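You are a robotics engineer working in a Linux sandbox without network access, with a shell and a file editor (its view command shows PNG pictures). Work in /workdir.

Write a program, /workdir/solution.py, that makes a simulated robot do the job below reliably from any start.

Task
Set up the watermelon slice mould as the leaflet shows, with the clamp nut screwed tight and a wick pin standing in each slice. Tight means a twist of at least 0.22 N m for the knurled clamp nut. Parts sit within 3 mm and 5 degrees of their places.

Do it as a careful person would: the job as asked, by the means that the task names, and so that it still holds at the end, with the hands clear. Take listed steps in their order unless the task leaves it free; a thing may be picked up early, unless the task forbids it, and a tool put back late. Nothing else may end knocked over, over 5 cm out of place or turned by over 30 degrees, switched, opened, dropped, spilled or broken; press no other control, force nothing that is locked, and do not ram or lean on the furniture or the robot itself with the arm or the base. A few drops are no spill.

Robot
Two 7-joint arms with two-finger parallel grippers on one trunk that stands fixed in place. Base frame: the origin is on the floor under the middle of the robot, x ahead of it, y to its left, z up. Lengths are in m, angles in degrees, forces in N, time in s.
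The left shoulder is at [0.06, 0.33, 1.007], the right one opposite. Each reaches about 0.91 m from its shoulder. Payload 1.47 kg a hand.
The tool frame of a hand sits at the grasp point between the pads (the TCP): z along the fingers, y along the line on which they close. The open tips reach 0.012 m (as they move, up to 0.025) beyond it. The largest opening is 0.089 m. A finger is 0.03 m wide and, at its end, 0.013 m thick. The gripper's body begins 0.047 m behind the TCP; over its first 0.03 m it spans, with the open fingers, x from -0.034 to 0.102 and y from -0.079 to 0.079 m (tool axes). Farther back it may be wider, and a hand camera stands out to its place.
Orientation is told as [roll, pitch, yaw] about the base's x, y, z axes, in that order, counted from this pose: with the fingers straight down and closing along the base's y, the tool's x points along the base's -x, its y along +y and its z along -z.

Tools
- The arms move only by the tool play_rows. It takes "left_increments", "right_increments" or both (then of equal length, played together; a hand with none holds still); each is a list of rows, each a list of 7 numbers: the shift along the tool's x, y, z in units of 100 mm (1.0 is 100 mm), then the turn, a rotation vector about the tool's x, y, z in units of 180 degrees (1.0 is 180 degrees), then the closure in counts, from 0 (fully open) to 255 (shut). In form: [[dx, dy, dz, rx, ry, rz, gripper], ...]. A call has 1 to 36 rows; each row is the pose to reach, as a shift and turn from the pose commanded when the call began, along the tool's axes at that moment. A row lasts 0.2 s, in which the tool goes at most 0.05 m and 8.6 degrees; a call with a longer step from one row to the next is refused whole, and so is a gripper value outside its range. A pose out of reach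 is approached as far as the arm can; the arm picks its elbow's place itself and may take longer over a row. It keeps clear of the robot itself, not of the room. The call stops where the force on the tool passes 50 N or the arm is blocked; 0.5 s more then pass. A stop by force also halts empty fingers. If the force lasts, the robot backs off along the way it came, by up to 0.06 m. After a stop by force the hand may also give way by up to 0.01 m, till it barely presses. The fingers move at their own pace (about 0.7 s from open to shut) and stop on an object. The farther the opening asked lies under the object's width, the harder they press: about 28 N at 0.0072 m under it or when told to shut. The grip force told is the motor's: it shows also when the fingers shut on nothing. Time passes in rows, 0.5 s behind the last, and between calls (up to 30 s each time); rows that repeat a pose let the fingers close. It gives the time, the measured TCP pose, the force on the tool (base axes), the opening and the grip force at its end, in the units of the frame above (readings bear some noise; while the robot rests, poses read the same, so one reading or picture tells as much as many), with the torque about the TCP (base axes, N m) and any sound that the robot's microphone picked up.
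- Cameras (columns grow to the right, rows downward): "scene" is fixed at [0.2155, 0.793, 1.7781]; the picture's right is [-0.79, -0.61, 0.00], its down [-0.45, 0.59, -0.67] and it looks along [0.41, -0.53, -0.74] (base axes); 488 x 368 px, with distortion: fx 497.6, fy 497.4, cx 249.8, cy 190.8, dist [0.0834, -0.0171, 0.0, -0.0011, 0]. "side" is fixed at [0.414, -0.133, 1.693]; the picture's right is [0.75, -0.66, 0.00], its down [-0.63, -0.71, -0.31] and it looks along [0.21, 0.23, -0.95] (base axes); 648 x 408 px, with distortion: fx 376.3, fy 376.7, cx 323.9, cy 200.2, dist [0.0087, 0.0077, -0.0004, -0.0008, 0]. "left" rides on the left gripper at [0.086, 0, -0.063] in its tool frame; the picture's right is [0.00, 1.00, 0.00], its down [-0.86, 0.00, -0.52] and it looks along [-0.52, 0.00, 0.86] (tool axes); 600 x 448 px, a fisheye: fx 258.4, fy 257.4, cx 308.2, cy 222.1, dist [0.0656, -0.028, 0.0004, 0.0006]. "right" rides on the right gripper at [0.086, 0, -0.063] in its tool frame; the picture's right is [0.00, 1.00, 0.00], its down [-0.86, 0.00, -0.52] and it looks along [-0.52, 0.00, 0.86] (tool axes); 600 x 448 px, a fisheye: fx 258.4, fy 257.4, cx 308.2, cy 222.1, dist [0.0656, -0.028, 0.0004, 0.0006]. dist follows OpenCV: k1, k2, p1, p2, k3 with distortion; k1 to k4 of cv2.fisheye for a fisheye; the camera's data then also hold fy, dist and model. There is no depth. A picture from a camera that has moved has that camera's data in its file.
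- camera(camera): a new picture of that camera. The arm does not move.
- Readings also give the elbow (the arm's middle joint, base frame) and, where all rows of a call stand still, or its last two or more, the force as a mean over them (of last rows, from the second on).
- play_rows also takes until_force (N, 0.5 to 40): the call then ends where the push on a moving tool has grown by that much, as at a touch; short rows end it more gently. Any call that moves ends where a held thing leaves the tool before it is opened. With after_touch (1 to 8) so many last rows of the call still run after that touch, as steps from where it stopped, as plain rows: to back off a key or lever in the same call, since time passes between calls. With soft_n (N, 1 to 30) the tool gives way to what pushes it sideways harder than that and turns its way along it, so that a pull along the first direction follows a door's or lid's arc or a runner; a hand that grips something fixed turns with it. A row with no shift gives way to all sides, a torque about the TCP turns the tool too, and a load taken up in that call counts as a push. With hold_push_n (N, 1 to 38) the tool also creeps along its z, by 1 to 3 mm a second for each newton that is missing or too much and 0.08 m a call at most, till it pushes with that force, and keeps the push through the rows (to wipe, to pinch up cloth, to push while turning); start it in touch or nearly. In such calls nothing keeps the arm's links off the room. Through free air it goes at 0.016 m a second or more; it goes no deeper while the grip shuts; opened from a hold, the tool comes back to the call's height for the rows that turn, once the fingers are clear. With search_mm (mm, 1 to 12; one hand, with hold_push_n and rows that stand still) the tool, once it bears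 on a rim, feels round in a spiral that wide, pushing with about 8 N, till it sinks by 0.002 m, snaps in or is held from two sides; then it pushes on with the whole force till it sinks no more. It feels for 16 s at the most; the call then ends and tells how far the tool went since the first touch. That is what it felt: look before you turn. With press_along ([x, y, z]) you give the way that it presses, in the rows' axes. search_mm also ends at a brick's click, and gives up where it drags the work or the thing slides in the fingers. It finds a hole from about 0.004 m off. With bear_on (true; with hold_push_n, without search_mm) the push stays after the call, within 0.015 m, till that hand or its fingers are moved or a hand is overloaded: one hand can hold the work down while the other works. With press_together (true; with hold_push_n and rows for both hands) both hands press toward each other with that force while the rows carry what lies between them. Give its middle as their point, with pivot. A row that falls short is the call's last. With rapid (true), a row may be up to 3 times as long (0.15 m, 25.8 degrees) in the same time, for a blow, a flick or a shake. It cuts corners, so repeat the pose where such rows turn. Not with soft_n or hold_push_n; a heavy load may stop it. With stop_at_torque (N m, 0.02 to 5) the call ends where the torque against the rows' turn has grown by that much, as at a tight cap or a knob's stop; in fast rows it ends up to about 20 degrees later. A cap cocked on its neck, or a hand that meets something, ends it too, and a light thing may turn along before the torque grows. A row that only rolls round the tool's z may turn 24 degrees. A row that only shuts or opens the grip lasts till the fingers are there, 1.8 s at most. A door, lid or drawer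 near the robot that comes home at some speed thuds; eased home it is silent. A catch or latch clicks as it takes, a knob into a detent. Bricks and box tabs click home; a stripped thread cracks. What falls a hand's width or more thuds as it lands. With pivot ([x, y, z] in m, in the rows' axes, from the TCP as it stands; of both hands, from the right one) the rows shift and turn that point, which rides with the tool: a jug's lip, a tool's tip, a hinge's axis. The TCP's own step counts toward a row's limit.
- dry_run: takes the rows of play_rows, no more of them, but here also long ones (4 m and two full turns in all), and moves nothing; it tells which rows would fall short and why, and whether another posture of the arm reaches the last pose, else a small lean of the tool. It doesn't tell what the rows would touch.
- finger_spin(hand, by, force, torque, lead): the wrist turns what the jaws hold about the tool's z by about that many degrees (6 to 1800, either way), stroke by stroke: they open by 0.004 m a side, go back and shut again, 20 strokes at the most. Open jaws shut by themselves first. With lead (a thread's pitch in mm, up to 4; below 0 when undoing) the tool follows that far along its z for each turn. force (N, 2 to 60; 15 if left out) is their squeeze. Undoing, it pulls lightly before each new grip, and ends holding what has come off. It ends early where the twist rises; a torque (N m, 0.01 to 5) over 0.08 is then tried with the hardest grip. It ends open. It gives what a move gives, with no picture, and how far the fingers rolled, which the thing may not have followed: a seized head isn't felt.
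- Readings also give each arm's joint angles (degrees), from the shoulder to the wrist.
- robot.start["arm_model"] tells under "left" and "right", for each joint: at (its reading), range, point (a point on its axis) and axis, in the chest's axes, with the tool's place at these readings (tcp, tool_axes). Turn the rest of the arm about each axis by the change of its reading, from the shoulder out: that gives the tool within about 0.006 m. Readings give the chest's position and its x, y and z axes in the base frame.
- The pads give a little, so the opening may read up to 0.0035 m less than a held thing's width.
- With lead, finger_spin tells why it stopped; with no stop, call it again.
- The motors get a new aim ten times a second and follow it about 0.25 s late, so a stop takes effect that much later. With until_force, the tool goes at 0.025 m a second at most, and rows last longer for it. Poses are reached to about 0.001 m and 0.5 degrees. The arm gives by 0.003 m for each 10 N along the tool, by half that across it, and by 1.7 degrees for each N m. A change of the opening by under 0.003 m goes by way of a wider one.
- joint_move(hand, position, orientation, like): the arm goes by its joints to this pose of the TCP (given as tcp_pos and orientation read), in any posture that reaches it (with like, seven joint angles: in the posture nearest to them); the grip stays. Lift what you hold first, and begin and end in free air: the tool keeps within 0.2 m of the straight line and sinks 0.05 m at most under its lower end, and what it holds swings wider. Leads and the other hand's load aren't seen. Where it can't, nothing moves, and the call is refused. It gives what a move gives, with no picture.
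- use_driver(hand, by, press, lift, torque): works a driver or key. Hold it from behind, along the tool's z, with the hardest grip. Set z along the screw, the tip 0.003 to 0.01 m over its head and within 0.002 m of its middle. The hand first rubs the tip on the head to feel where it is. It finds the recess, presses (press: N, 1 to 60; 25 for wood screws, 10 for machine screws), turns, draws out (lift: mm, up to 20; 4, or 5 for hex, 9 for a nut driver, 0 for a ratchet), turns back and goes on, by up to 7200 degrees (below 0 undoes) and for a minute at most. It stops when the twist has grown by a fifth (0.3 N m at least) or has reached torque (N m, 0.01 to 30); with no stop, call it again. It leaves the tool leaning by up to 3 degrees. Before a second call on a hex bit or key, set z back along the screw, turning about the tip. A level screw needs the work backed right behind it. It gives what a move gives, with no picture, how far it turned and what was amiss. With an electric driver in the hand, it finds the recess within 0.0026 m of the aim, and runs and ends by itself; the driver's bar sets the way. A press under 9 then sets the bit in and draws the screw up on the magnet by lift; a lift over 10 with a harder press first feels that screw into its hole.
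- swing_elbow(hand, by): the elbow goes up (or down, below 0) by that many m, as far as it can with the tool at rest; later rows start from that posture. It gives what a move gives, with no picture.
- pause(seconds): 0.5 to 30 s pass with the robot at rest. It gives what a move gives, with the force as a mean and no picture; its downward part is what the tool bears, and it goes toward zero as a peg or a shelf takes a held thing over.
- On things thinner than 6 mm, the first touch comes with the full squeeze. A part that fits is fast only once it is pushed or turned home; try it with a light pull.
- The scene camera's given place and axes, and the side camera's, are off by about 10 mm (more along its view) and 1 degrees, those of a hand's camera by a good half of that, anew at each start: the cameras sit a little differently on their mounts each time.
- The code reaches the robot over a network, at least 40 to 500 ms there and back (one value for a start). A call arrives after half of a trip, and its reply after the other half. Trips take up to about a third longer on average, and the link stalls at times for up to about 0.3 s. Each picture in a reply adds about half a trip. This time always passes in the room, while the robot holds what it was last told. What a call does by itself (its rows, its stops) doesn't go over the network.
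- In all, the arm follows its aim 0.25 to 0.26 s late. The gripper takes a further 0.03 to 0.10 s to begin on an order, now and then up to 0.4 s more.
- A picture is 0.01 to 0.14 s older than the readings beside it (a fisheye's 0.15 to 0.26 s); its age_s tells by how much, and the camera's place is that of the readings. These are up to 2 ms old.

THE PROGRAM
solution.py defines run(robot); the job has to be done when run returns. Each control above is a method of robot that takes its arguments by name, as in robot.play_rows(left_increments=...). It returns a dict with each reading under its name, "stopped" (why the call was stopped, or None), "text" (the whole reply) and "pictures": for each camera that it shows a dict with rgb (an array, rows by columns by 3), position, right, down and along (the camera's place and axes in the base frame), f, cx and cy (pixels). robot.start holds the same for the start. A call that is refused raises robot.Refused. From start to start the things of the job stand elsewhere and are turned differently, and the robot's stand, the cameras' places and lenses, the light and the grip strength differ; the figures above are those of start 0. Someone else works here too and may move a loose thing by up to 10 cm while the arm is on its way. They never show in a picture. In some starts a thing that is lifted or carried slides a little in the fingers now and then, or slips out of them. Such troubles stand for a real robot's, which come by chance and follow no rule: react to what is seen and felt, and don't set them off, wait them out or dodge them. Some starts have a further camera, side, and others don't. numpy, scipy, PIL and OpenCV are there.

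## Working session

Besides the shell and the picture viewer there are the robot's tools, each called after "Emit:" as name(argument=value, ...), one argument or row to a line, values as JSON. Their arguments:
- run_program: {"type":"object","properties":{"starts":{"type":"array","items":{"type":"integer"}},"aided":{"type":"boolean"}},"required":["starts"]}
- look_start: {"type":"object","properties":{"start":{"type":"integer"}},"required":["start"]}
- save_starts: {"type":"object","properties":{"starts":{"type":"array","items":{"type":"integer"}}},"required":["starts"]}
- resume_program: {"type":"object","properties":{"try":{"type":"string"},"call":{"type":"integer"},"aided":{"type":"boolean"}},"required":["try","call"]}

Start 0 reads:
time: 0.0
left_tcp_pos: [0.3838, 0.2585, 1.0961]
left_orientation: [0.0, 0.0, 0.0]
left_contact_force: [-0.5, 0.8, 0.4]
left_moment: [-0.01, -0.02, 0.01]
left_grip_width: 0.0887
left_finger_force: 0.0
left_joint angles: [59.4, -35.6, -32.6, 121.4, -18.2, 89.7, -148.0]
left_elbow: [0.0179, 0.4601, 1.2722]
right_tcp_pos: [0.3841, -0.0769, 1.0776]
right_orientation: [0.0, 0.0, 0.0]
right_contact_force: [-0.5, -0.6, -0.2]
right_moment: [-0.02, 0.0, -0.01]
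right_grip_width: 0.0888
right_finger_force: 0.1
right_joint angles: [43.6, -13.2, -5.0, 112.6, -1.1, 80.5, -141.0]
right_elbow: [0.0501, -0.3462, 1.3043]
chest position: [-0.0, -0.0, 1.0069]
chest axes: [[1.0, 0.0, 0.0], [0.0, 1.0, 0.0], [0.0, 0.0, 1.0]]
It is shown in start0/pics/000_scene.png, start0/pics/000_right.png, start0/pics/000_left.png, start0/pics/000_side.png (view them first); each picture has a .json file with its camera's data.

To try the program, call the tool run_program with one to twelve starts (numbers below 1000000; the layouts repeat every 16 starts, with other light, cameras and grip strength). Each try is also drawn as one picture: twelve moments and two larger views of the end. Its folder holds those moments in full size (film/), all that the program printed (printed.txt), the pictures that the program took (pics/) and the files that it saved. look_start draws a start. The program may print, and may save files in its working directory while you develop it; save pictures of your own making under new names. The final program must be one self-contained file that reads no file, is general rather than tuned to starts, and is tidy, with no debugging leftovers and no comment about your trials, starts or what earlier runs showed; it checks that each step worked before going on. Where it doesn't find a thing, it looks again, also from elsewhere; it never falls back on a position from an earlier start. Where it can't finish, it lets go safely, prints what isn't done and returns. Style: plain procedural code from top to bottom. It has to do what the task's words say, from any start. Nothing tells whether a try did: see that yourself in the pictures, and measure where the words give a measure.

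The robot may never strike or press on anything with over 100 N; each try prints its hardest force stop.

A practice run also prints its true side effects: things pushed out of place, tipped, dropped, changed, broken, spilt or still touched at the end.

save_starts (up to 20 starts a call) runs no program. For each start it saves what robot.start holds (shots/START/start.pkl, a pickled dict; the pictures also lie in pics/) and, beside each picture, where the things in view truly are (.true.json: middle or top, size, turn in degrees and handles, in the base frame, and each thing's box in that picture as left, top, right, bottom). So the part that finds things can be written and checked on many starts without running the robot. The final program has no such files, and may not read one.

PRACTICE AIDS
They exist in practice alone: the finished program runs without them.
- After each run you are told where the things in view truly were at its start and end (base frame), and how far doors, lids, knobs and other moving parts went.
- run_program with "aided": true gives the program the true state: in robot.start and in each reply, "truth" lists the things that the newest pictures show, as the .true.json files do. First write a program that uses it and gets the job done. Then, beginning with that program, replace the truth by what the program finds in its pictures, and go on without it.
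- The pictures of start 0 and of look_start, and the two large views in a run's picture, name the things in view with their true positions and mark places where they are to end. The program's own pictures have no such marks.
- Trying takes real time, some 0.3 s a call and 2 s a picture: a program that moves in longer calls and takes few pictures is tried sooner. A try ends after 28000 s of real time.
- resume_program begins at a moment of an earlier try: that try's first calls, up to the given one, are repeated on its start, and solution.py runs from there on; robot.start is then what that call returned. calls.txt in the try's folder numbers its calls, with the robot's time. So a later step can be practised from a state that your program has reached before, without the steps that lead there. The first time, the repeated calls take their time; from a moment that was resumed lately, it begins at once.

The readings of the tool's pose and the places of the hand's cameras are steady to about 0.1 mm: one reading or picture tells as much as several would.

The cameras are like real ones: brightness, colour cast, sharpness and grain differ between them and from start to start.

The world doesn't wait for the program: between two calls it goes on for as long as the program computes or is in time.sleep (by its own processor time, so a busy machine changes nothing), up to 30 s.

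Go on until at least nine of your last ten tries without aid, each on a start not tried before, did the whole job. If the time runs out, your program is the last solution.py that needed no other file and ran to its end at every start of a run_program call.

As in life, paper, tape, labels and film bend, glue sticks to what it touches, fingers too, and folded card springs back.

```bash
cd /workdir; ls -laR . | head -50; cat start0/pics/*.json; nproc; free -g; python3 -V; pip list 2>/dev/null
```

```text
.:
total 16
drwxr-xr-x  4 agent agent 4096 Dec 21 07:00 .
drwxr-xr-x 22 root  root  4096 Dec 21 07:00 ..
drwxr-xr-x  2 agent agent 4096 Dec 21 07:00 pics
drwxr-xr-x  3 agent agent 4096 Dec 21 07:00 start0

./pics:
total 8
drwxr-xr-x 2 agent agent 4096 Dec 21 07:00 .
drwxr-xr-x 4 agent agent 4096 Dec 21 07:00 ..

./start0:
total 12
drwxr-xr-x 3 agent agent 4096 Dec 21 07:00 .
drwxr-xr-x 4 agent agent 4096 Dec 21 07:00 ..
drwxr-xr-x 2 agent agent 4096 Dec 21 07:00 pics

./start0/pics:
total 1344
drwxr-xr-x 2 agent agent   4096 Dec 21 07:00 .
drwxr-xr-x 3 agent agent   4096 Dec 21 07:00 ..
-rw-r--r-- 1 agent agent    270 Jan  1  1970 000_left.json
-rw-r--r-- 1 agent agent 346536 Jan  1  1970 000_left.png
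-rw-r--r-- 1 agent agent    273 Jan  1  1970 000_right.json
-rw-r--r-- 1 agent agent 327755 Jan  1  1970 000_right.png
-rw-r--r-- 1 agent agent    272 Jan  1  1970 000_scene.json
-rw-r--r-- 1 agent agent 266629 Jan  1  1970 000_scene.png
-rw-r--r-- 1 agent agent    274 Jan  1  1970 000_side.json
-rw-r--r-- 1 agent agent 399063 Jan  1  1970 000_side.png
{"position": [0.297, 0.2582, 1.159], "right": [0.0007, 1.0, -0.0004], "down": [0.8552, -0.0004, 0.5183], "along": [0.5183, -0.0008, -0.8552], "f": 258.4, "cx": 308.2, "cy": 222.1, "fy": 257.4, "dist": [0.0656, -0.028, 0.0004, 0.0006], "model": "fisheye", "age_s": 0.195}{"position": [0.2969, -0.0775, 1.1396], "right": [0.0005, 1.0, -0.0007], "down": [0.8551, -0.0001, 0.5185], "along": [0.5185, -0.0009, -0.8551], "f": 258.4, "cx": 308.2, "cy": 222.1, "fy": 257.4, "dist": [0.0656, -0.028, 0.0004, 0.0006], "model": "fisheye", "age_s": 0.212}{"position": [0.2155, 0.793, 1.7781], "right": [-0.7941, -0.6078, 0.0], "down": [-0.4498, 0.5877, -0.6726], "along": [0.4088, -0.5341, -0.74], "f": 497.6, "cx": 249.8, "cy": 190.8, "fy": 497.4, "dist": [0.0834, -0.0171, 0.0, -0.0011, 0], "model": "radial", "age_s": 0.024}{"position": [0.414, -0.133, 1.693], "right": [0.748, -0.6636, 0.0], "down": [-0.6303, -0.7105, -0.3129], "along": [0.2077, 0.2341, -0.9498], "f": 376.3, "cx": 323.9, "cy": 200.2, "fy": 376.7, "dist": [0.0087, 0.0077, -0.0004, -0.0008, 0], "model": "radial", "age_s": 0.028}2
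               total        used        free      shared  buff/cache   available
Mem:               3           0           3           0           0           3
Swap:              0           0           0
Python 3.13.15
```

View /workdir/start0/pics/000_scene.png

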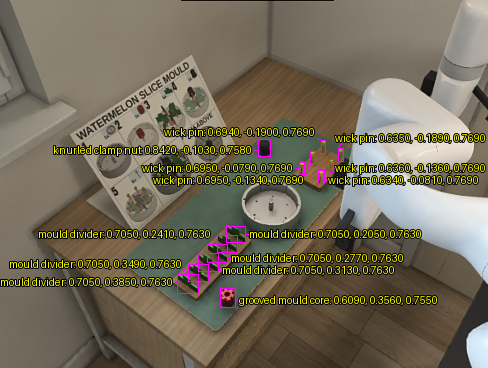

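View /workdir/start0/pics/000_side.png

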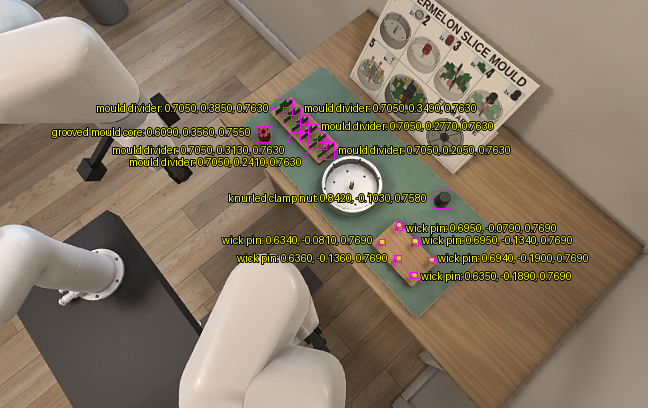

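View /workdir/start0/pics/000_left.png

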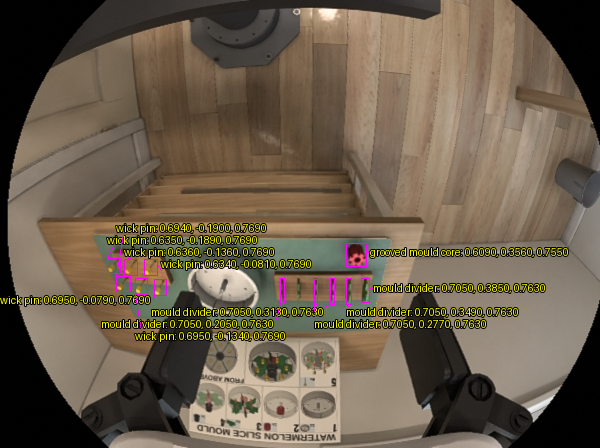

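View /workdir/start0/pics/000_right.png

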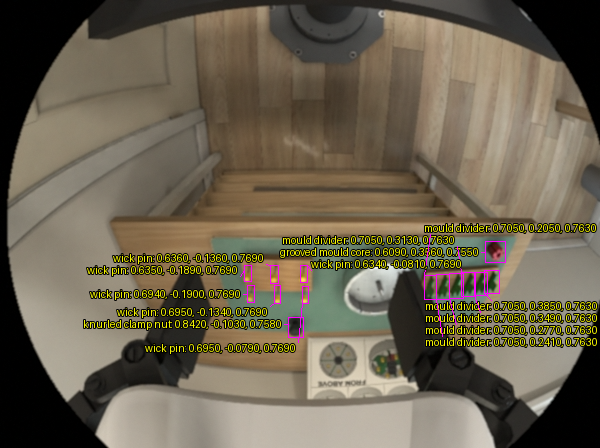

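Emit:
save_starts(
  starts=[0,1,2,3,4,5,6,7,8,9,10,11,12,13,14,15],
)

```text
shots/0: start.pkl, pics/000_scene.true.json, pics/000_right.true.json, pics/000_left.true.json, pics/000_side.true.json
shots/1: start.pkl, pics/000_scene.true.json, pics/000_right.true.json, pics/000_left.true.json, pics/000_side.true.json
shots/2: start.pkl, pics/000_scene.true.json, pics/000_right.true.json, pics/000_left.true.json, pics/000_side.true.json
shots/3: start.pkl, pics/000_scene.true.json, pics/000_right.true.json, pics/000_left.true.json, pics/000_side.true.json
shots/4: start.pkl, pics/000_scene.true.json, pics/000_right.true.json, pics/000_left.true.json, pics/000_side.true.json
shots/5: start.pkl, pics/000_scene.true.json, pics/000_right.true.json, pics/000_left.true.json, pics/000_side.true.json
shots/6: start.pkl, pics/000_scene.true.json, pics/000_right.true.json, pics/000_left.true.json, pics/000_side.true.json
shots/7: start.pkl, pics/000_scene.true.json, pics/000_right.true.json, pics/000_left.true.json, pics/000_side.true.json
shots/8: start.pkl, pics/000_scene.true.json, pics/000_right.true.json, pics/000_left.true.json, pics/000_side.true.json
shots/9: start.pkl, pics/000_scene.true.json, pics/000_right.true.json, pics/000_left.true.json, pics/000_side.true.json
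shots/10: start.pkl, pics/000_scene.true.json, pics/000_right.true.json, pics/000_left.true.json, pics/000_side.true.json
shots/11: start.pkl, pics/000_scene.true.json, pics/000_right.true.json, pics/000_left.true.json, pics/000_side.true.json
shots/12: start.pkl, pics/000_scene.true.json, pics/000_right.true.json, pics/000_left.true.json, pics/000_side.true.json
shots/13: start.pkl, pics/000_scene.true.json, pics/000_right.true.json, pics/000_left.true.json, pics/000_side.true.json
shots/14: start.pkl, pics/000_scene.true.json, pics/000_right.true.json, pics/000_left.true.json, pics/000_side.true.json
shots/15: start.pkl, pics/000_scene.true.json, pics/000_right.true.json, pics/000_left.true.json, pics/000_side.true.json
```

```bash
cd /workdir; ls -R shots | head -40; cat shots/0/pics/*side*.true.json; python3 -c "
import pickle
d=pickle.load(open('shots/0/start.pkl','rb'))
for k,v in d.items():
    if k!='pictures': print(k, repr(v))
print({k:list(v) for k,v in d['pictures'].items()})
"; python3 -c "import cv2,scipy,numpy;print(cv2.__version__,scipy.__version__,numpy.__version__)"; python3 -c "import matplotlib"; python3 -c "import torch"; which gcc
```

```text
shots:
0
1
10
11
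12
13
14
15
2
3
4
5
6
7
8
9

shots/0:
pics
start.pkl

shots/0/pics:
000_left.json
000_left.png
000_left.true.json
000_right.json
000_right.png
000_right.true.json
000_scene.json
000_scene.png
000_scene.true.json
000_side.json
000_side.png
000_side.true.json

shots/1:
pics
start.pkl

{"time_s": 0.0, "things": [{"name": "grooved mould core", "centre": [0.609, 0.356, 0.755], "size": [0.034, 0.034, 0.032], "yaw": 53.0, "tilt": 0, "foot_top_z": [0.739, 0.771], "box": [257, 126, 271, 142]}, {"name": "mould divider", "centre": [0.705, 0.385, 0.763], "size": [0.06, 0.002, 0.048], "yaw": 0.0, "tilt": 0, "foot_top_z": [0.739, 0.787], "box": [275, 99, 292, 115]}, {"name": "mould divider", "centre": [0.705, 0.349, 0.763], "size": [0.06, 0.002, 0.048], "yaw": 0.0, "tilt": 0, "foot_top_z": [0.739, 0.787], "box": [283, 107, 300, 123]}, {"name": "mould divider", "centre": [0.705, 0.313, 0.763], "size": [0.06, 0.002, 0.048], "yaw": 0.0, "tilt": 0, "foot_top_z": [0.739, 0.787], "box": [291, 115, 308, 132]}, {"name": "mould divider", "centre": [0.705, 0.277, 0.763], "size": [0.06, 0.002, 0.048], "yaw": 0.0, "tilt": 0, "foot_top_z": [0.739, 0.787], "box": [300, 124, 317, 141]}, {"name": "mould divider", "centre": [0.705, 0.241, 0.763], "size": [0.06, 0.002, 0.048], "yaw": 0.0, "tilt": 0, "foot_top_z": [0.739, 0.787], "box": [308, 133, 326, 149]}, {"name": "mould divider", "centre": [0.705, 0.205, 0.763], "size": [0.06, 0.002, 0.048], "yaw": 0.0, "tilt": 0, "foot_top_z": [0.739, 0.787], "box": [317, 142, 334, 159]}, {"name": "wick pin", "centre": [0.634, -0.081, 0.769], "size": [0.012, 0.012, 0.06], "yaw": 0.0, "tilt": 2, "foot_top_z": [0.739, 0.799], "box": [379, 239, 385, 245]}, {"name": "wick pin", "centre": [0.636, -0.136, 0.769], "size": [0.012, 0.012, 0.06], "yaw": 0.0, "tilt": 2, "foot_top_z":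 [0.739, 0.799], "box": [394, 255, 401, 262]}, {"name": "wick pin", "centre": [0.635, -0.189, 0.769], "size": [0.012, 0.012, 0.06], "yaw": 0.0, "tilt": 2, "foot_top_z": [0.739, 0.799], "box": [410, 272, 417, 278]}, {"name": "wick pin", "centre": [0.695, -0.079, 0.769], "size": [0.012, 0.012, 0.06], "yaw": 0.0, "tilt": 2, "foot_top_z": [0.739, 0.799], "box": [396, 222, 402, 230]}, {"name": "wick pin", "centre": [0.695, -0.134, 0.769], "size": [0.012, 0.012, 0.06], "yaw": 0.0, "tilt": 2, "foot_top_z": [0.739, 0.799], "box": [411, 238, 418, 246]}, {"name": "wick pin", "centre": [0.694, -0.19, 0.769], "size": [0.012, 0.012, 0.06], "yaw": 0.0, "tilt": 2, "foot_top_z": [0.739, 0.799], "box": [427, 257, 434, 263]}, {"name": "knurled clamp nut", "centre": [0.842, -0.103, 0.758], "size": [0.038, 0.038, 0.038], "yaw": 138.0, "tilt": 0, "foot_top_z": [0.739, 0.777], "box": [433, 191, 451, 208]}]}stopped None
text 'time: 0.0\nleft_tcp_pos: [0.3838, 0.2585, 1.0961]\nleft_orientation: [0.0, 0.0, 0.0]\nleft_contact_force: [-0.5, 0.8, 0.4]\nleft_moment: [-0.01, -0.02, 0.01]\nleft_grip_width: 0.0887\nleft_finger_force: 0.0\nleft_joint angles: [59.4, -35.6, -32.6, 121.4, -18.2, 89.7, -148.0]\nleft_elbow: [0.0179, 0.4601, 1.2722]\nright_tcp_pos: [0.3841, -0.0769, 1.0776]\nright_orientation: [0.0, 0.0, 0.0]\nright_contact_force: [-0.5, -0.6, -0.2]\nright_moment: [-0.02, 0.0, -0.01]\nright_grip_width: 0.0888\nright_finger_force: 0.1\nright_joint angles: [43.6, -13.2, -5.0, 112.6, -1.1, 80.5, -141.0]\nright_elbow: [0.0501, -0.3462, 1.3043]\nchest position: [-0.0, -0.0, 1.0069]\nchest axes: [[1.0, 0.0, 0.0], [0.0, 1.0, 0.0], [0.0, 0.0, 1.0]]'
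time 0.0
left_tcp_pos [0.3838, 0.2585, 1.0961]
left_orientation [0.0, 0.0, 0.0]
left_contact_force [-0.5, 0.8, 0.4]
left_moment [-0.01, -0.02, 0.01]
left_grip_width 0.0887
left_finger_force 0.0
left_joint angles [59.4, -35.6, -32.6, 121.4, -18.2, 89.7, -148.0]
left_elbow [0.0179, 0.4601, 1.2722]
right_tcp_pos [0.3841, -0.0769, 1.0776]
right_orientation [0.0, 0.0, 0.0]
right_contact_force [-0.5, -0.6, -0.2]
right_moment [-0.02, 0.0, -0.01]
right_grip_width 0.0888
right_finger_force 0.1
right_joint angles [43.6, -13.2, -5.0, 112.6, -1.1, 80.5, -141.0]
right_elbow [0.0501, -0.3462, 1.3043]
chest position [-0.0, -0.0, 1.0069]
chest axes [[1.0, 0.0, 0.0], [0.0, 1.0, 0.0], [0.0, 0.0, 1.0]]
arm_model {'left': {'at': [59.39, -35.56, -32.58, 121.39, -18.25, 89.69, -147.98], 'range': [[-175.0, 175.0], [-116.0, 118.0], [-175.0, 175.0], [-3.0, 181.0], [-175.0, 175.0], [-95.0, 178.0], [-175.0, 175.0]], 'point': [[0.06, 0.33, 0.0], [0.06, 0.33, 0.0], [-0.0268, 0.4767, 0.2384], [0.0159, 0.4601, 0.2641], [0.3195, 0.2988, 0.3358], [0.3195, 0.2988, 0.3358], [0.3839, 0.2585, 0.2388]], 'axis': [[0.0, 0.0, -1.0], [0.8607, 0.5092, 0.0], [0.2961, -0.5006, -0.8135], [0.5022, 0.806, -0.3132], [-0.8478, 0.5303, 0.0054], [0.5304, 0.8478, 0.0], [0.0, 0.0, 1.0]], 'slides': [False, False, False, False, False, False, False], 'tcp': [0.3839, 0.2585, 0.089], 'tool_axes': [[-1.0, 0.0001, 0.0], [0.0001, 1.0, 0.0], [0.0, 0.0, -1.0]]}, 'right': {'at': [43.65, -13.2, -4.95, 112.61, -1.14, 80.54, -140.99], 'range': [[-175.0, 175.0], [-116.0, 118.0], [-175.0, 175.0], [-3.0, 181.0], [-175.0, 175.0], [-95.0, 178.0], [-175.0, 175.0]], 'point': [[0.06, -0.33, 0.0], [0.06, -0.33, 0.0], [0.0116, -0.3762, 0.2853], [0.0515, -0.3443, 0.2972], [0.3249, -0.1248, 0.3174], [0.3249, -0.1248, 0.3174], [0.384, -0.077, 0.2204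]], 'axis': [[0.0, 0.0, 1.0], [-0.6902, 0.7236, 0.0], [-0.1653, -0.1577, 0.9736], [-0.6269, 0.7789, 0.0197], [0.7664, 0.621, -0.1642], [-0.6295, 0.777, 0.0001], [0.0, 0.0001, -1.0]], 'slides': [False, False, False, False, False, False, False], 'tcp': [0.384, -0.077, 0.0706], 'tool_axes': [[-1.0, -0.0001, 0.0], [-0.0001, 1.0, 0.0001], [0.0, 0.0001, -1.0]]}}
{'scene': ['position', 'right', 'down', 'along', 'f', 'cx', 'cy', 'fy', 'dist', 'model', 'age_s', 'rgb'], 'right': ['position', 'right', 'down', 'along', 'f', 'cx', 'cy', 'fy', 'dist', 'model', 'age_s', 'rgb'], 'left': ['position', 'right', 'down', 'along', 'f', 'cx', 'cy', 'fy', 'dist', 'model', 'age_s', 'rgb'], 'side': ['position', 'right', 'down', 'along', 'f', 'cx', 'cy', 'fy', 'dist', 'model', 'age_s', 'rgb']}
4.12.0 1.16.1 2.3.5Traceback (most recent call last):
  File "<string>", line 1, in <module>
    import matplotlib
ModuleNotFoundError: No module named 'matplotlib'
Traceback (most recent call last):
  File "<string>", line 1, in <module>
    import torch
ModuleNotFoundError: No module named 'torch'
which: no gcc in (/usr/local/sbin:/usr/local/bin:/usr/sbin:/usr/bin:/sbin:/bin)
```

```bash
cd /workdir; mkdir -p v; cat > tools_mont.py <<'E'
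import pickle,json,glob,numpy as np,cv2
ims=[]
for s in range(16):
    d=pickle.load(open(f'shots/{s}/start.pkl','rb'))
    T={}
    for f in glob.glob(f'shots/{s}/pics/*.true.json'):
        for t in json.load(open(f))['things']:
            T[(t['name'],tuple(t['centre']))]=t
    print(s,list(d['pictures']),d['left_tcp_pos'],d['right_tcp_pos'],d['chest position'], d['left_orientation'],d['right_orientation'])
    for n in ['grooved mould core','mould divider','wick pin','knurled clamp nut']:
        L=[t for k,t in T.items() if k[0]==n]
        print('   ',n,len(L),L[0]['size'] if L else '',[(t['centre'],t['yaw']) for t in sorted(L,key=lambda t:t['centre'][1])][::5 if len(L)>2 else 1])
    print('   other',[k for k in T if k[0] not in ['grooved mould core','mould divider','wick pin','knurled clamp nut']])
    im=d['pictures']['scene']['rgb']; im=cv2.resize(im,(488,368)); cv2.putText(im,str(s),(5,25),0,0.8,(255,255,0),2); ims.append(im)
M=np.vstack([np.hstack(ims[i*4:i*4+4]) for i in range(4)])
cv2.imwrite('v/scenes.png',M[...,::-1])
E
python3 tools_mont.py
```

```text
0 ['scene', 'right', 'left', 'side'] [0.3838, 0.2585, 1.0961] [0.3841, -0.0769, 1.0776] [-0.0, -0.0, 1.0069] [0.0, 0.0, 0.0] [0.0, 0.0, 0.0]
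    grooved mould core 1 [0.034, 0.034, 0.032] [([0.609, 0.356, 0.755], 53.0)]
    mould divider 6 [0.06, 0.002, 0.048] [([0.705, 0.205, 0.763], 0.0), ([0.705, 0.385, 0.763], 0.0)]
    wick pin 6 [0.012, 0.012, 0.06] [([0.694, -0.19, 0.769], 0.0), ([0.695, -0.079, 0.769], 0.0)]
    knurled clamp nut 1 [0.038, 0.038, 0.038] [([0.842, -0.103, 0.758], 138.0)]
   other []
1 ['scene', 'right', 'left', 'side'] [0.4099, 0.215, 1.0708] [0.294, -0.5078, 1.0036] [0.0002, 0.0001, 1.007] [0.0, 0.0, 0.0] [0.0, 0.0, 0.0]
    grooved mould core 1 [0.034, 0.034, 0.032] [([0.64, 0.418, 0.746], -90.0)]
    mould divider 6 [0.06, 0.002, 0.048] [([0.655, 0.155, 0.763], 0.0), ([0.655, 0.335, 0.763], 0.0)]
    wick pin 6 [0.012, 0.012, 0.06] [([0.644, -0.24, 0.769], 0.0), ([0.645, -0.129, 0.769], 0.0)]
    knurled clamp nut 1 [0.038, 0.038, 0.038] [([0.539, -0.13, 0.758], -13.0)]
   other [('door', (-0.05, -0.622, 0.999)), ('slice mould pan', (0.635, 0.03, 0.768))]
2 ['scene', 'right', 'left', 'side'] [0.3499, 0.6064, 1.0517] [0.4144, -0.2064, 1.0402] [-0.0001, 0.0001, 1.0069] [0.0, 0.0, 0.0] [0.0, -0.1, 0.0]
    grooved mould core 1 [0.034, 0.034, 0.032] [([0.673, 0.364, 0.747], 0.0)]
    mould divider 6 [0.06, 0.002, 0.048] [([0.705, 0.105, 0.763], 0.0), ([0.705, 0.285, 0.763], 0.0)]
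    wick pin 6 [0.012, 0.012, 0.06] [([0.694, -0.29, 0.769], 0.0), ([0.695, -0.179, 0.769], 0.0)]
    knurled clamp nut 1 [0.038, 0.038, 0.038] [([0.853, 0.194, 0.758], 31.0)]
   other [('slice mould pan', (0.685, -0.02, 0.768))]
3 ['scene', 'right', 'left', 'side'] [0.3825, 0.2601, 1.0644] [0.3798, -0.095, 1.0941] [-0.0001, -0.0, 1.0071] [0.0, -0.2, 0.0] [0.0, 0.0, 0.0]
    grooved mould core 1 [0.034, 0.034, 0.032] [([0.551, 0.327, 0.755], 95.0)]
    mould divider 6 [0.06, 0.002, 0.048] [([0.655, 0.205, 0.763], 0.0), ([0.655, 0.385, 0.763], 0.0)]
    wick pin 6 [0.012, 0.012, 0.06] [([0.644, -0.19, 0.769], 0.0), ([0.645, -0.079, 0.769], 0.0)]
    knurled clamp nut 1 [0.038, 0.038, 0.038] [([0.808, 0.281, 0.758], -6.0)]
   other [('slice mould pan', (0.635, 0.08, 0.768))]
4 ['scene', 'right', 'left', 'side'] [0.3174, 0.6369, 1.0346] [0.4436, -0.1318, 1.046] [0.0001, 0.0001, 1.0071] [0.0, 0.0, 0.0] [0.0, 0.0, 0.0]
    grooved mould core 1 [0.034, 0.034, 0.032] [([0.722, 0.264, 0.755], -125.0)]
    mould divider 6 [0.06, 0.002, 0.048] [([0.655, 0.205, 0.763], 0.0), ([0.655, 0.385, 0.763], 0.0)]
    wick pin 6 [0.012, 0.012, 0.06] [([0.644, -0.19, 0.769], 0.0), ([0.645, -0.079, 0.769], 0.0)]
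    knurled clamp nut 1 [0.038, 0.038, 0.038] [([0.836, 0.206, 0.758], -82.0)]
   other [('slice mould pan', (0.635, 0.08, 0.768)), ('mould board', (0.685, 0.08, 0.743))]
5 ['scene', 'right', 'left', 'side'] [0.4602, 0.2635, 1.056] [0.2865, -0.5172, 0.9881] [0.0001, 0.0, 1.0071] [0.0, 0.0, 0.0] [0.0, 0.0, 0.0]
    grooved mould core 1 [0.034, 0.034, 0.032] [([0.798, 0.27, 0.755], 30.0)]
    mould divider 6 [0.06, 0.002, 0.048] [([0.655, 0.155, 0.763], 0.0), ([0.655, 0.335, 0.763], 0.0)]
    wick pin 6 [0.012, 0.012, 0.06] [([0.644, -0.24, 0.769], 0.0), ([0.645, -0.129, 0.769], 0.0)]
    knurled clamp nut 1 [0.038, 0.038, 0.038] [([0.561, 0.151, 0.758], 170.0)]
   other [('door', (-0.05, -0.622, 0.999)), ('slice mould pan', (0.635, 0.03, 0.768))]
6 ['scene', 'right', 'left', 'side'] [0.3405, 0.6162, 0.9972] [0.442, -0.1374, 1.065] [0.0, 0.0, 1.007] [0.0, 0.0, 0.0] [0.0, 0.0, 0.0]
    grooved mould core 1 [0.034, 0.034, 0.032] [([0.799, 0.214, 0.755], 121.0)]
    mould divider 6 [0.06, 0.002, 0.048] [([0.655, 0.155, 0.763], 0.0), ([0.655, 0.335, 0.763], 0.0)]
    wick pin 6 [0.012, 0.012, 0.06] [([0.644, -0.24, 0.769], 0.0), ([0.645, -0.129, 0.769], 0.0)]
    knurled clamp nut 1 [0.038, 0.038, 0.038] [([0.733, 0.254, 0.758], -106.0)]
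   other [('slice mould pan', (0.635, 0.03, 0.768)), ('mould board', (0.685, 0.03, 0.743))]
7 ['scene', 'right', 'left', 'side'] [0.4667, 0.339, 0.9887] [0.4719, -0.1368, 1.0407] [0.0, -0.0, 1.007] [0.0, 0.0, 0.0] [0.0, 0.0, 0.0]
    grooved mould core 1 [0.034, 0.034, 0.032] [([0.582, 0.354, 0.755], -149.0)]
    mould divider 6 [0.06, 0.002, 0.048] [([0.655, 0.205, 0.763], 0.0), ([0.655, 0.385, 0.763], 0.0)]
    wick pin 6 [0.012, 0.012, 0.06] [([0.644, -0.19, 0.769], 0.0), ([0.645, -0.079, 0.769], 0.0)]
    knurled clamp nut 1 [0.038, 0.038, 0.038] [([0.731, -0.192, 0.758], -143.0)]
   other [('slice mould pan', (0.635, 0.08, 0.768)), ('mould board', (0.685, 0.08, 0.743))]
8 ['scene', 'right', 'left', 'side'] [0.4589, 0.2733, 0.9973] [0.379, -0.0987, 1.0612] [-0.0, -0.0001, 1.007] [0.0, 0.0, 0.0] [0.0, 0.0, 0.0]
    grooved mould core 1 [0.034, 0.034, 0.032] [([0.721, 0.256, 0.755], -24.0)]
    mould divider 6 [0.06, 0.002, 0.048] [([0.655, 0.205, 0.763], 0.0), ([0.655, 0.385, 0.763], 0.0)]
    wick pin 6 [0.012, 0.012, 0.06] [([0.644, -0.19, 0.769], 0.0), ([0.645, -0.079, 0.769], 0.0)]
    knurled clamp nut 1 [0.038, 0.038, 0.038] [([0.777, -0.167, 0.758], -147.0)]
   other [('slice mould pan', (0.635, 0.08, 0.768)), ('mould board', (0.685, 0.08, 0.743))]
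9 ['scene', 'right', 'left', 'side'] [0.4096, 0.2959, 1.0337] [0.4459, -0.1232, 1.0199] [0.0001, 0.0003, 1.007] [0.0, 0.0, 0.0] [0.0, 0.0, 0.0]
    grooved mould core 1 [0.034, 0.034, 0.032] [([0.556, 0.34, 0.755], 129.0)]
    mould divider 6 [0.06, 0.002, 0.048] [([0.655, 0.205, 0.763], 0.0), ([0.655, 0.385, 0.763], 0.0)]
    wick pin 6 [0.012, 0.012, 0.06] [([0.644, -0.19, 0.769], 0.0), ([0.645, -0.079, 0.769], 0.0)]
    knurled clamp nut 1 [0.038, 0.038, 0.038] [([0.7, -0.223, 0.758], 179.0)]
   other [('slice mould pan', (0.635, 0.08, 0.768)), ('mould board', (0.685, 0.08, 0.743))]
10 ['scene', 'right', 'left', 'side'] [0.4887, 0.0948, 1.0171] [0.3971, -0.2374, 1.0874] [-0.0001, 0.0001, 1.0069] [0.0, 0.0, 0.0] [0.0, 0.0, 0.0]
    grooved mould core 1 [0.034, 0.034, 0.032] [([0.753, -0.024, 0.755], 86.0)]
    mould divider 6 [0.06, 0.002, 0.048] [([0.655, 0.055, 0.763], 0.0), ([0.655, 0.235, 0.763], 0.0)]
    wick pin 6 [0.012, 0.012, 0.06] [([0.644, -0.34, 0.769], 0.0), ([0.645, -0.229, 0.769], 0.0)]
    knurled clamp nut 1 [0.038, 0.038, 0.038] [([0.54, -0.319, 0.758], 151.0)]
   other [('slice mould pan', (0.635, -0.07, 0.768)), ('mould board', (0.685, -0.07, 0.743))]
11 ['scene', 'right', 'left', 'side'] [0.3186, 0.6359, 1.0698] [0.3778, -0.1036, 1.0861] [0.0, -0.0001, 1.0069] [0.0, 0.0, 0.0] [0.0, 0.0, 0.0]
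    grooved mould core 1 [0.034, 0.034, 0.032] [([0.677, 0.305, 0.755], -18.0)]
    mould divider 6 [0.06, 0.002, 0.048] [([0.755, 0.205, 0.763], 0.0), ([0.755, 0.385, 0.763], 0.0)]
    wick pin 6 [0.012, 0.012, 0.06] [([0.744, -0.19, 0.769], 0.0), ([0.745, -0.079, 0.769], 0.0)]
    knurled clamp nut 1 [0.038, 0.038, 0.038] [([0.859, 0.178, 0.758], 153.0)]
   other []
12 ['scene', 'right', 'left', 'side'] [0.4043, 0.2249, 1.0957] [0.434, -0.16, 1.0188] [-0.0001, -0.0002, 1.0069] [0.0, 0.0, 0.0] [0.0, 0.0, 0.0]
    grooved mould core 1 [0.034, 0.034, 0.032] [([0.778, -0.062, 0.755], -126.0)]
    mould divider 6 [0.06, 0.002, 0.048] [([0.655, 0.205, 0.763], 0.0), ([0.655, 0.385, 0.763], 0.0)]
    wick pin 6 [0.012, 0.012, 0.06] [([0.644, -0.19, 0.769], 0.0), ([0.645, -0.079, 0.769], 0.0)]
    knurled clamp nut 1 [0.038, 0.038, 0.038] [([0.535, -0.186, 0.758], 25.0)]
   other [('slice mould pan', (0.635, 0.08, 0.768)), ('mould board', (0.685, 0.08, 0.743))]
13 ['scene', 'right', 'left', 'side'] [0.3749, 0.271, 1.0885] [0.4565, -0.076, 0.9995] [-0.0, 0.0001, 1.0071] [0.0, -0.1, 0.1] [0.0, 0.0, 0.0]
    grooved mould core 1 [0.034, 0.034, 0.032] [([0.578, 0.256, 0.755], 106.0)]
    mould divider 6 [0.06, 0.002, 0.048] [([0.655, 0.255, 0.763], 0.0), ([0.655, 0.435, 0.763], 0.0)]
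    wick pin 6 [0.012, 0.012, 0.06] [([0.644, -0.14, 0.769], 0.0), ([0.645, -0.029, 0.769], 0.0)]
    knurled clamp nut 1 [0.038, 0.038, 0.038] [([0.784, -0.084, 0.758], -10.0)]
   other [('slice mould pan', (0.635, 0.13, 0.768)), ('mould board', (0.685, 0.13, 0.743))]
14 ['scene', 'right', 'left', 'side'] [0.391, 0.2475, 1.0902] [0.3863, -0.0644, 1.066] [0.0, -0.0001, 1.0069] [0.0, 0.0, 0.0] [0.0, 0.0, 0.0]
    grooved mould core 1 [0.034, 0.034, 0.032] [([0.725, 0.426, 0.755], 88.0)]
    mould divider 6 [0.06, 0.002, 0.048] [([0.655, 0.255, 0.763], 0.0), ([0.655, 0.435, 0.763], 0.0)]
    wick pin 6 [0.012, 0.012, 0.06] [([0.644, -0.14, 0.769], 0.0), ([0.645, -0.029, 0.769], 0.0)]
    knurled clamp nut 1 [0.038, 0.038, 0.038] [([0.695, -0.138, 0.758], 170.0)]
   other [('slice mould pan', (0.635, 0.13, 0.768))]
15 ['scene', 'right', 'left', 'side'] [0.3259, 0.6295, 1.0876] [0.3808, -0.0908, 1.0622] [0.0001, -0.0, 1.0066] [0.0, 0.0, 0.0] [0.0, 0.0, 0.0]
    grooved mould core 1 [0.034, 0.034, 0.032] [([0.807, -0.064, 0.755], -60.0)]
    mould divider 6 [0.06, 0.002, 0.048] [([0.705, 0.255, 0.763], 0.0), ([0.705, 0.435, 0.763], 0.0)]
    wick pin 6 [0.012, 0.012, 0.06] [([0.694, -0.14, 0.769], 0.0), ([0.695, -0.029, 0.769], 0.0)]
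    knurled clamp nut 1 [0.038, 0.038, 0.038] [([0.686, -0.192, 0.758], -117.0)]
   other []
```

View /workdir/v/scenes.png

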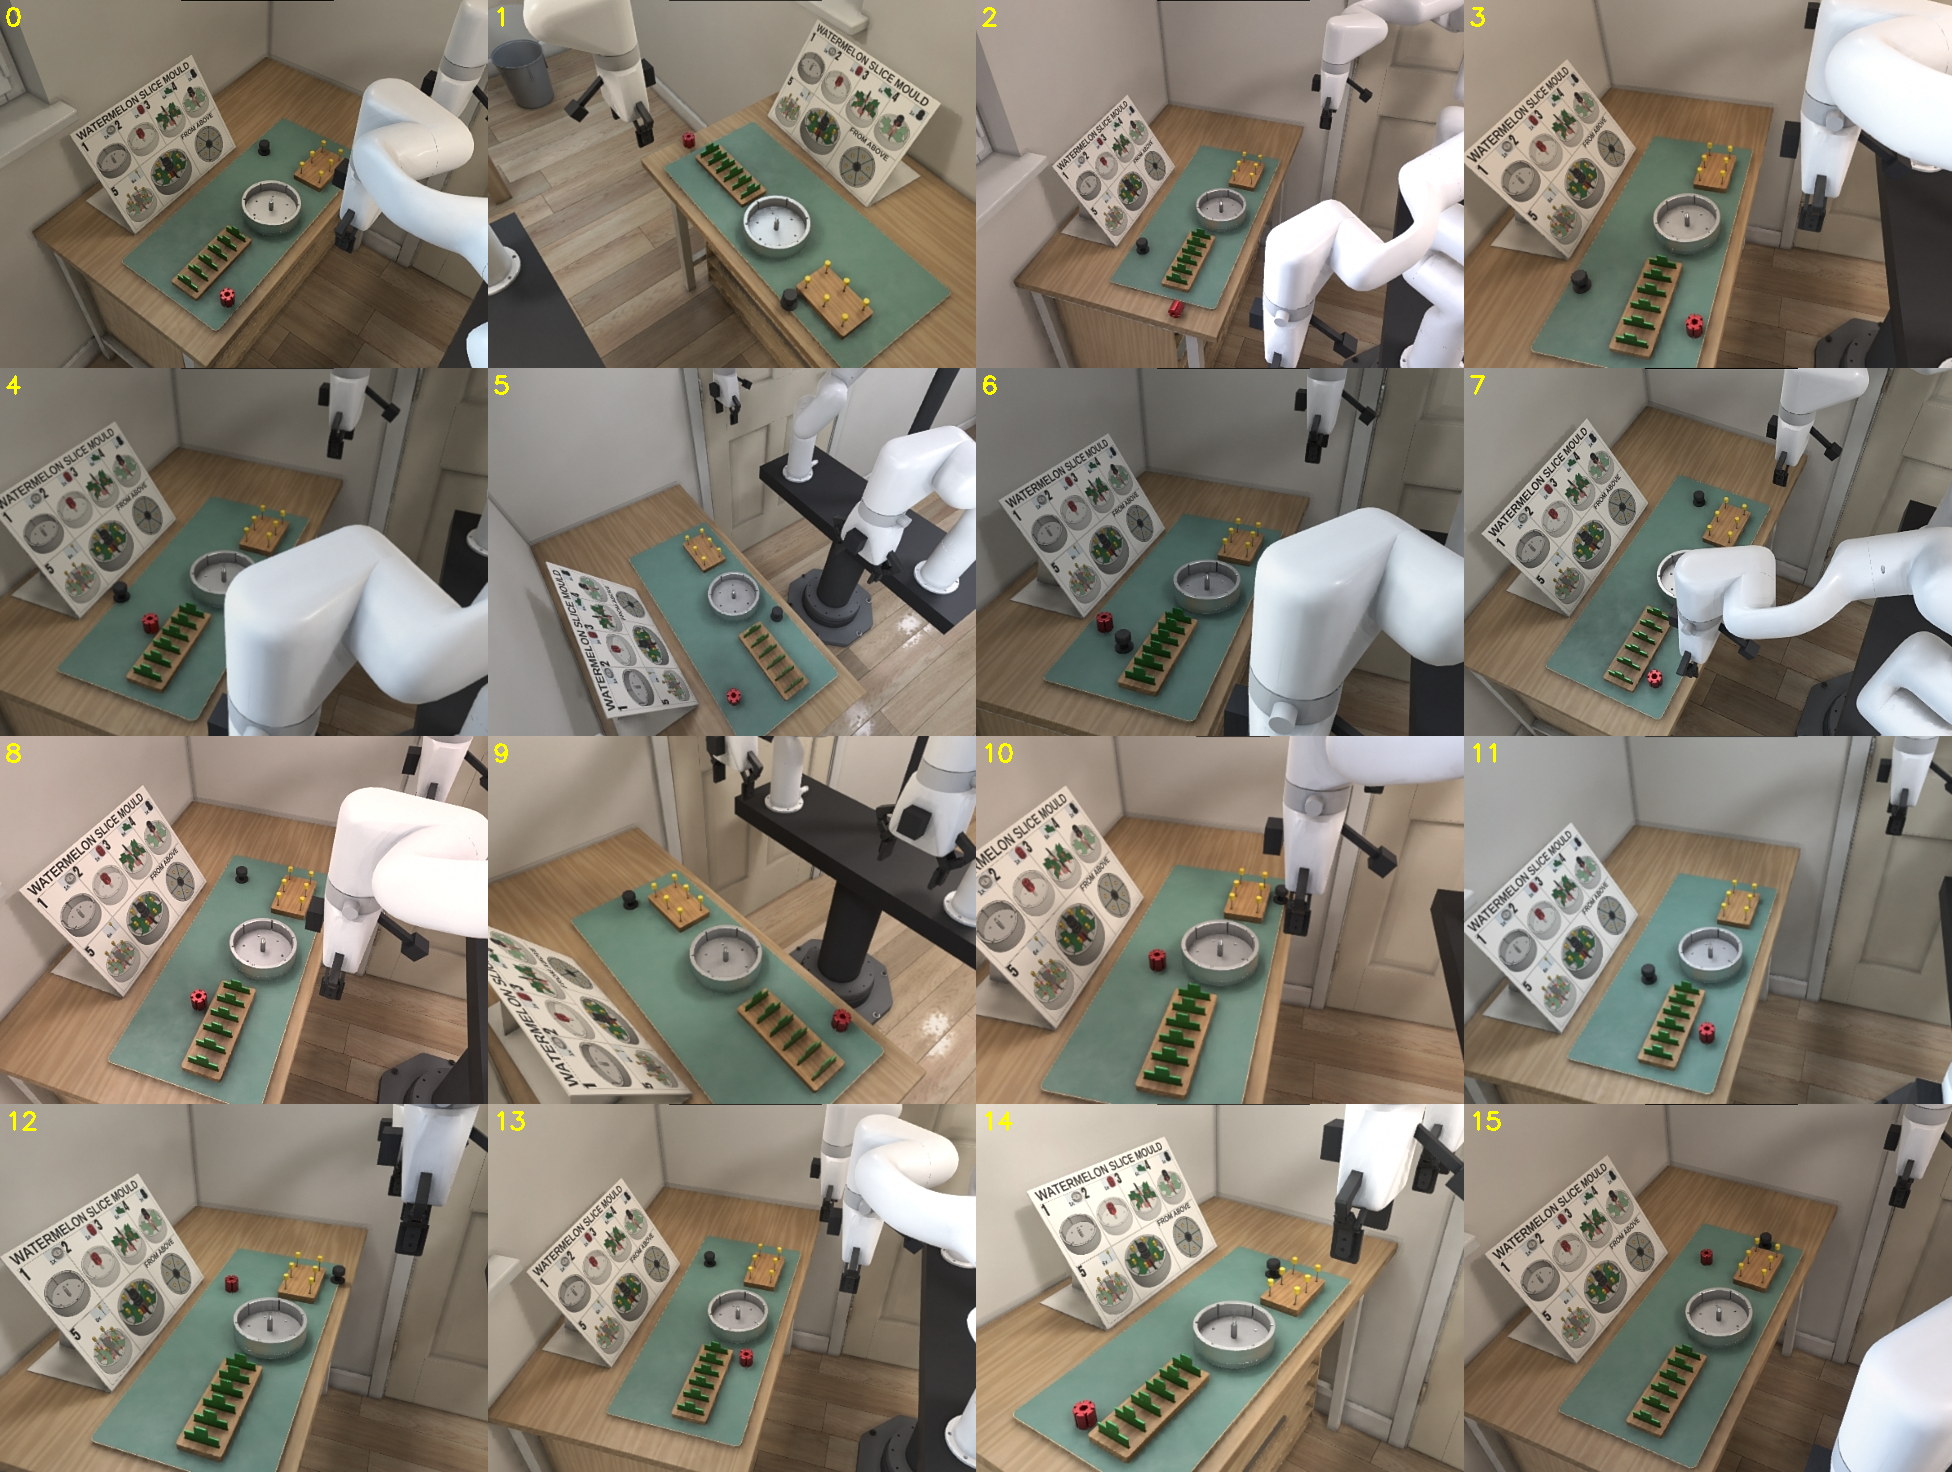

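```bash
cd /workdir; python3 - <<'E'
import json,glob
for s in [1,2,4]:
    T={}
    for f in glob.glob(f'shots/{s}/pics/*.true.json'):
        for t in json.load(open(f))['things']:
            if t['name'] not in ('wick pin','mould divider'): T[t['name']]=t
    for t in T.values(): print(s,t)
for s in range(16):
    T={}
    for f in glob.glob(f'shots/{s}/pics/*.true.json'):
        for t in json.load(open(f))['things']:
            T[t['name']]=t
    print(s,[(n,T[n]['tilt'],T[n]['yaw'],T[n]['foot_top_z']) for n in T if n not in('wick pin','mould divider','door')])
import pickle
for s in range(16):
    d=pickle.load(open(f'shots/{s}/start.pkl','rb'))
    print(s,[(k,p['rgb'].shape,round(p['f']),p['cx'],p['cy'],p.get('model')) for k,p in d['pictures'].items() if k in('left','right')], d['pictures']['left']['dist'])
E
```

```text
1 {'name': 'grooved mould core', 'centre': [0.64, 0.418, 0.746], 'size': [0.034, 0.034, 0.032], 'yaw': -90.0, 'tilt': 0, 'foot_top_z': [0.73, 0.762], 'box': [399, 247, 419, 270]}
1 {'name': 'knurled clamp nut', 'centre': [0.539, -0.13, 0.758], 'size': [0.038, 0.038, 0.038], 'yaw': -13.0, 'tilt': 0, 'foot_top_z': [0.739, 0.777], 'box': [120, 203, 144, 229]}
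1 {'name': 'door', 'centre': [-0.05, -0.622, 0.999], 'handles': [[-0.322, -0.542, 0.978]], 'moves': 'turns', 'axis': [0.0, 0.0, -1.0], 'pivot': [0.342, -0.598, 1.0], 'now': 0.0, 'shut_open': [0.0, 100.0], 'box': [10, 7, 160, 144]}
1 {'name': 'slice mould pan', 'centre': [0.635, 0.03, 0.768], 'size': [0.156, 0.154, 0.058], 'yaw': -90.0, 'tilt': 0, 'foot_top_z': [0.739, 0.797], 'box': [170, 221, 255, 298]}
2 {'name': 'grooved mould core', 'centre': [0.673, 0.364, 0.747], 'size': [0.034, 0.034, 0.032], 'yaw': 0.0, 'tilt': 90, 'foot_top_z': [0.723, 0.771]}
2 {'name': 'knurled clamp nut', 'centre': [0.853, 0.194, 0.758], 'size': [0.038, 0.038, 0.038], 'yaw': 31.0, 'tilt': 0, 'foot_top_z': [0.739, 0.777]}
2 {'name': 'slice mould pan', 'centre': [0.685, -0.02, 0.768], 'size': [0.156, 0.154, 0.058], 'yaw': -90.0, 'tilt': 0, 'foot_top_z': [0.739, 0.797], 'box': [52, 258, 108, 317]}
4 {'name': 'grooved mould core', 'centre': [0.722, 0.264, 0.755], 'size': [0.034, 0.034, 0.032], 'yaw': -125.0, 'tilt': 0, 'foot_top_z': [0.739, 0.771], 'box': [145, 317, 158, 334]}
4 {'name': 'knurled clamp nut', 'centre': [0.836, 0.206, 0.758], 'size': [0.038, 0.038, 0.038], 'yaw': -82.0, 'tilt': 0, 'foot_top_z': [0.739, 0.777]}
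4 {'name': 'slice mould pan', 'centre': [0.635, 0.08, 0.768], 'size': [0.156, 0.154, 0.058], 'yaw': -90.0, 'tilt': 0, 'foot_top_z': [0.739, 0.797], 'box': [54, 262, 117, 326]}
4 {'name': 'mould board', 'centre': [0.685, 0.08, 0.743], 'size': [0.7, 0.31, 0.027], 'yaw': -90.0, 'tilt': 0, 'foot_top_z': [0.73, 0.757], 'box': [11, 246, 229, 353]}
0 [('grooved mould core', 0, 53.0, [0.739, 0.771]), ('knurled clamp nut', 0, 138.0, [0.739, 0.777])]
1 [('grooved mould core', 0, -90.0, [0.73, 0.762]), ('knurled clamp nut', 0, -13.0, [0.739, 0.777]), ('slice mould pan', 0, -90.0, [0.739, 0.797])]
2 [('grooved mould core', 90, 0.0, [0.723, 0.771]), ('knurled clamp nut', 0, 31.0, [0.739, 0.777]), ('slice mould pan', 0, -90.0, [0.739, 0.797])]
3 [('grooved mould core', 0, 95.0, [0.739, 0.771]), ('knurled clamp nut', 0, -6.0, [0.739, 0.777]), ('slice mould pan', 0, -90.0, [0.739, 0.797])]
4 [('grooved mould core', 0, -125.0, [0.739, 0.771]), ('knurled clamp nut', 0, -82.0, [0.739, 0.777]), ('slice mould pan', 0, -90.0, [0.739, 0.797]), ('mould board', 0, -90.0, [0.73, 0.757])]
5 [('grooved mould core', 0, 30.0, [0.739, 0.771]), ('knurled clamp nut', 0, 170.0, [0.739, 0.777]), ('slice mould pan', 0, -90.0, [0.739, 0.797])]
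6 [('grooved mould core', 0, 121.0, [0.739, 0.771]), ('knurled clamp nut', 0, -106.0, [0.739, 0.777]), ('slice mould pan', 0, -90.0, [0.739, 0.797]), ('mould board', 0, -90.0, [0.73, 0.757])]
7 [('grooved mould core', 0, -149.0, [0.739, 0.771]), ('knurled clamp nut', 0, -143.0, [0.739, 0.777]), ('slice mould pan', 0, -90.0, [0.739, 0.797]), ('mould board', 0, -90.0, [0.73, 0.757])]
8 [('grooved mould core', 0, -24.0, [0.739, 0.771]), ('knurled clamp nut', 0, -147.0, [0.739, 0.777]), ('slice mould pan', 0, -90.0, [0.739, 0.797]), ('mould board', 0, -90.0, [0.73, 0.757])]
9 [('grooved mould core', 0, 129.0, [0.739, 0.771]), ('knurled clamp nut', 0, 179.0, [0.739, 0.777]), ('slice mould pan', 0, -90.0, [0.739, 0.797]), ('mould board', 0, -90.0, [0.73, 0.757])]
10 [('grooved mould core', 0, 86.0, [0.739, 0.771]), ('knurled clamp nut', 0, 151.0, [0.739, 0.777]), ('slice mould pan', 0, -90.0, [0.739, 0.797]), ('mould board', 0, -90.0, [0.73, 0.757])]
11 [('grooved mould core', 0, -18.0, [0.739, 0.771]), ('knurled clamp nut', 0, 153.0, [0.739, 0.777])]
12 [('grooved mould core', 0, -126.0, [0.739, 0.771]), ('knurled clamp nut', 0, 25.0, [0.739, 0.777]), ('slice mould pan', 0, -90.0, [0.739, 0.797]), ('mould board', 0, -90.0, [0.73, 0.757])]
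13 [('grooved mould core', 0, 106.0, [0.739, 0.771]), ('knurled clamp nut', 0, -10.0, [0.739, 0.777]), ('slice mould pan', 0, -90.0, [0.739, 0.797]), ('mould board', 0, -90.0, [0.73, 0.757])]
14 [('grooved mould core', 0, 88.0, [0.739, 0.771]), ('knurled clamp nut', 0, 170.0, [0.739, 0.777]), ('slice mould pan', 0, -90.0, [0.739, 0.797])]
15 [('grooved mould core', 0, -60.0, [0.739, 0.771]), ('knurled clamp nut', 0, -117.0, [0.739, 0.777])]
0 [('right', (448, 600, 3), 258, 308.2, 222.1, 'fisheye'), ('left', (448, 600, 3), 258, 308.2, 222.1, 'fisheye')] [ 0.0656 -0.028   0.0004  0.0006]
1 [('right', (448, 600, 3), 258, 308.2, 222.1, 'fisheye'), ('left', (448, 600, 3), 258, 308.2, 222.1, 'fisheye')] [ 0.0656 -0.028   0.0004  0.0006]
2 [('right', (448, 600, 3), 258, 308.2, 222.1, 'fisheye'), ('left', (448, 600, 3), 258, 308.2, 222.1, 'fisheye')] [ 0.0656 -0.028   0.0004  0.0006]
3 [('right', (448, 600, 3), 258, 308.2, 222.1, 'fisheye'), ('left', (448, 600, 3), 258, 308.2, 222.1, 'fisheye')] [ 0.0656 -0.028   0.0004  0.0006]
4 [('right', (448, 600, 3), 258, 308.2, 222.1, 'fisheye'), ('left', (448, 600, 3), 258, 308.2, 222.1, 'fisheye')] [ 0.0656 -0.028   0.0004  0.0006]
5 [('right', (448, 600, 3), 258, 308.2, 222.1, 'fisheye'), ('left', (448, 600, 3), 258, 308.2, 222.1, 'fisheye')] [ 0.0656 -0.028   0.0004  0.0006]
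6 [('right', (448, 600, 3), 258, 308.2, 222.1, 'fisheye'), ('left', (448, 600, 3), 258, 308.2, 222.1, 'fisheye')] [ 0.0656 -0.028   0.0004  0.0006]
7 [('right', (448, 600, 3), 258, 308.2, 222.1, 'fisheye'), ('left', (448, 600, 3), 258, 308.2, 222.1, 'fisheye')] [ 0.0656 -0.028   0.0004  0.0006]
8 [('right', (448, 600, 3), 258, 308.2, 222.1, 'fisheye'), ('left', (448, 600, 3), 258, 308.2, 222.1, 'fisheye')] [ 0.0656 -0.028   0.0004  0.0006]
9 [('right', (448, 600, 3), 258, 308.2, 222.1, 'fisheye'), ('left', (448, 600, 3), 258, 308.2, 222.1, 'fisheye')] [ 0.0656 -0.028   0.0004  0.0006]
10 [('right', (448, 600, 3), 258, 308.2, 222.1, 'fisheye'), ('left', (448, 600, 3), 258, 308.2, 222.1, 'fisheye')] [ 0.0656 -0.028   0.0004  0.0006]
11 [('right', (448, 600, 3), 258, 308.2, 222.1, 'fisheye'), ('left', (448, 600, 3), 258, 308.2, 222.1, 'fisheye')] [ 0.0656 -0.028   0.0004  0.0006]
12 [('right', (448, 600, 3), 258, 308.2, 222.1, 'fisheye'), ('left', (448, 600, 3), 258, 308.2, 222.1, 'fisheye')] [ 0.0656 -0.028   0.0004  0.0006]
13 [('right', (448, 600, 3), 258, 308.2, 222.1, 'fisheye'), ('left', (448, 600, 3), 258, 308.2, 222.1, 'fisheye')] [ 0.0656 -0.028   0.0004  0.0006]
14 [('right', (448, 600, 3), 258, 308.2, 222.1, 'fisheye'), ('left', (448, 600, 3), 258, 308.2, 222.1, 'fisheye')] [ 0.0656 -0.028   0.0004  0.0006]
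15 [('right', (448, 600, 3), 258, 308.2, 222.1, 'fisheye'), ('left', (448, 600, 3), 258, 308.2, 222.1, 'fisheye')] [ 0.0656 -0.028   0.0004  0.0006]
```

Emit:
look_start(
  start=2,
)

```text
time: 0.0
left_tcp_pos: [0.3499, 0.6064, 1.0517]
left_orientation: [0.0, 0.0, 0.0]
left_contact_force: [0.3, 0.2, -0.7]
left_moment: [-0.01, -0.02, -0.01]
left_grip_width: 0.0886
left_finger_force: 0.0
left_joint angles: [-53.0, -15.5, 8.2, 118.8, 2.2, 76.5, 134.4]
left_elbow: [0.0509, 0.3049, 1.3045]
right_tcp_pos: [0.4144, -0.2064, 1.0402]
right_orientation: [0.0, -0.1, 0.0]
right_contact_force: [0.4, 0.5, 0.6]
right_moment: [0.02, -0.02, 0.01]
right_grip_width: 0.0888
right_finger_force: 0.0
right_joint angles: [80.1, -33.3, -47.6, 123.9, -24.3, 80.9, -138.2]
right_elbow: [0.0749, -0.4663, 1.2717]
chest position: [-0.0001, 0.0001, 1.0069]
chest axes: [[1.0, 0.0, 0.0], [0.0, 1.0, 0.0], [0.0, 0.0, 1.0]]
pictures: runs/002_start2/pics/000_scene.png, runs/002_start2/pics/000_right.png, runs/002_start2/pics/000_left.png, runs/002_start2/pics/000_side.png
```

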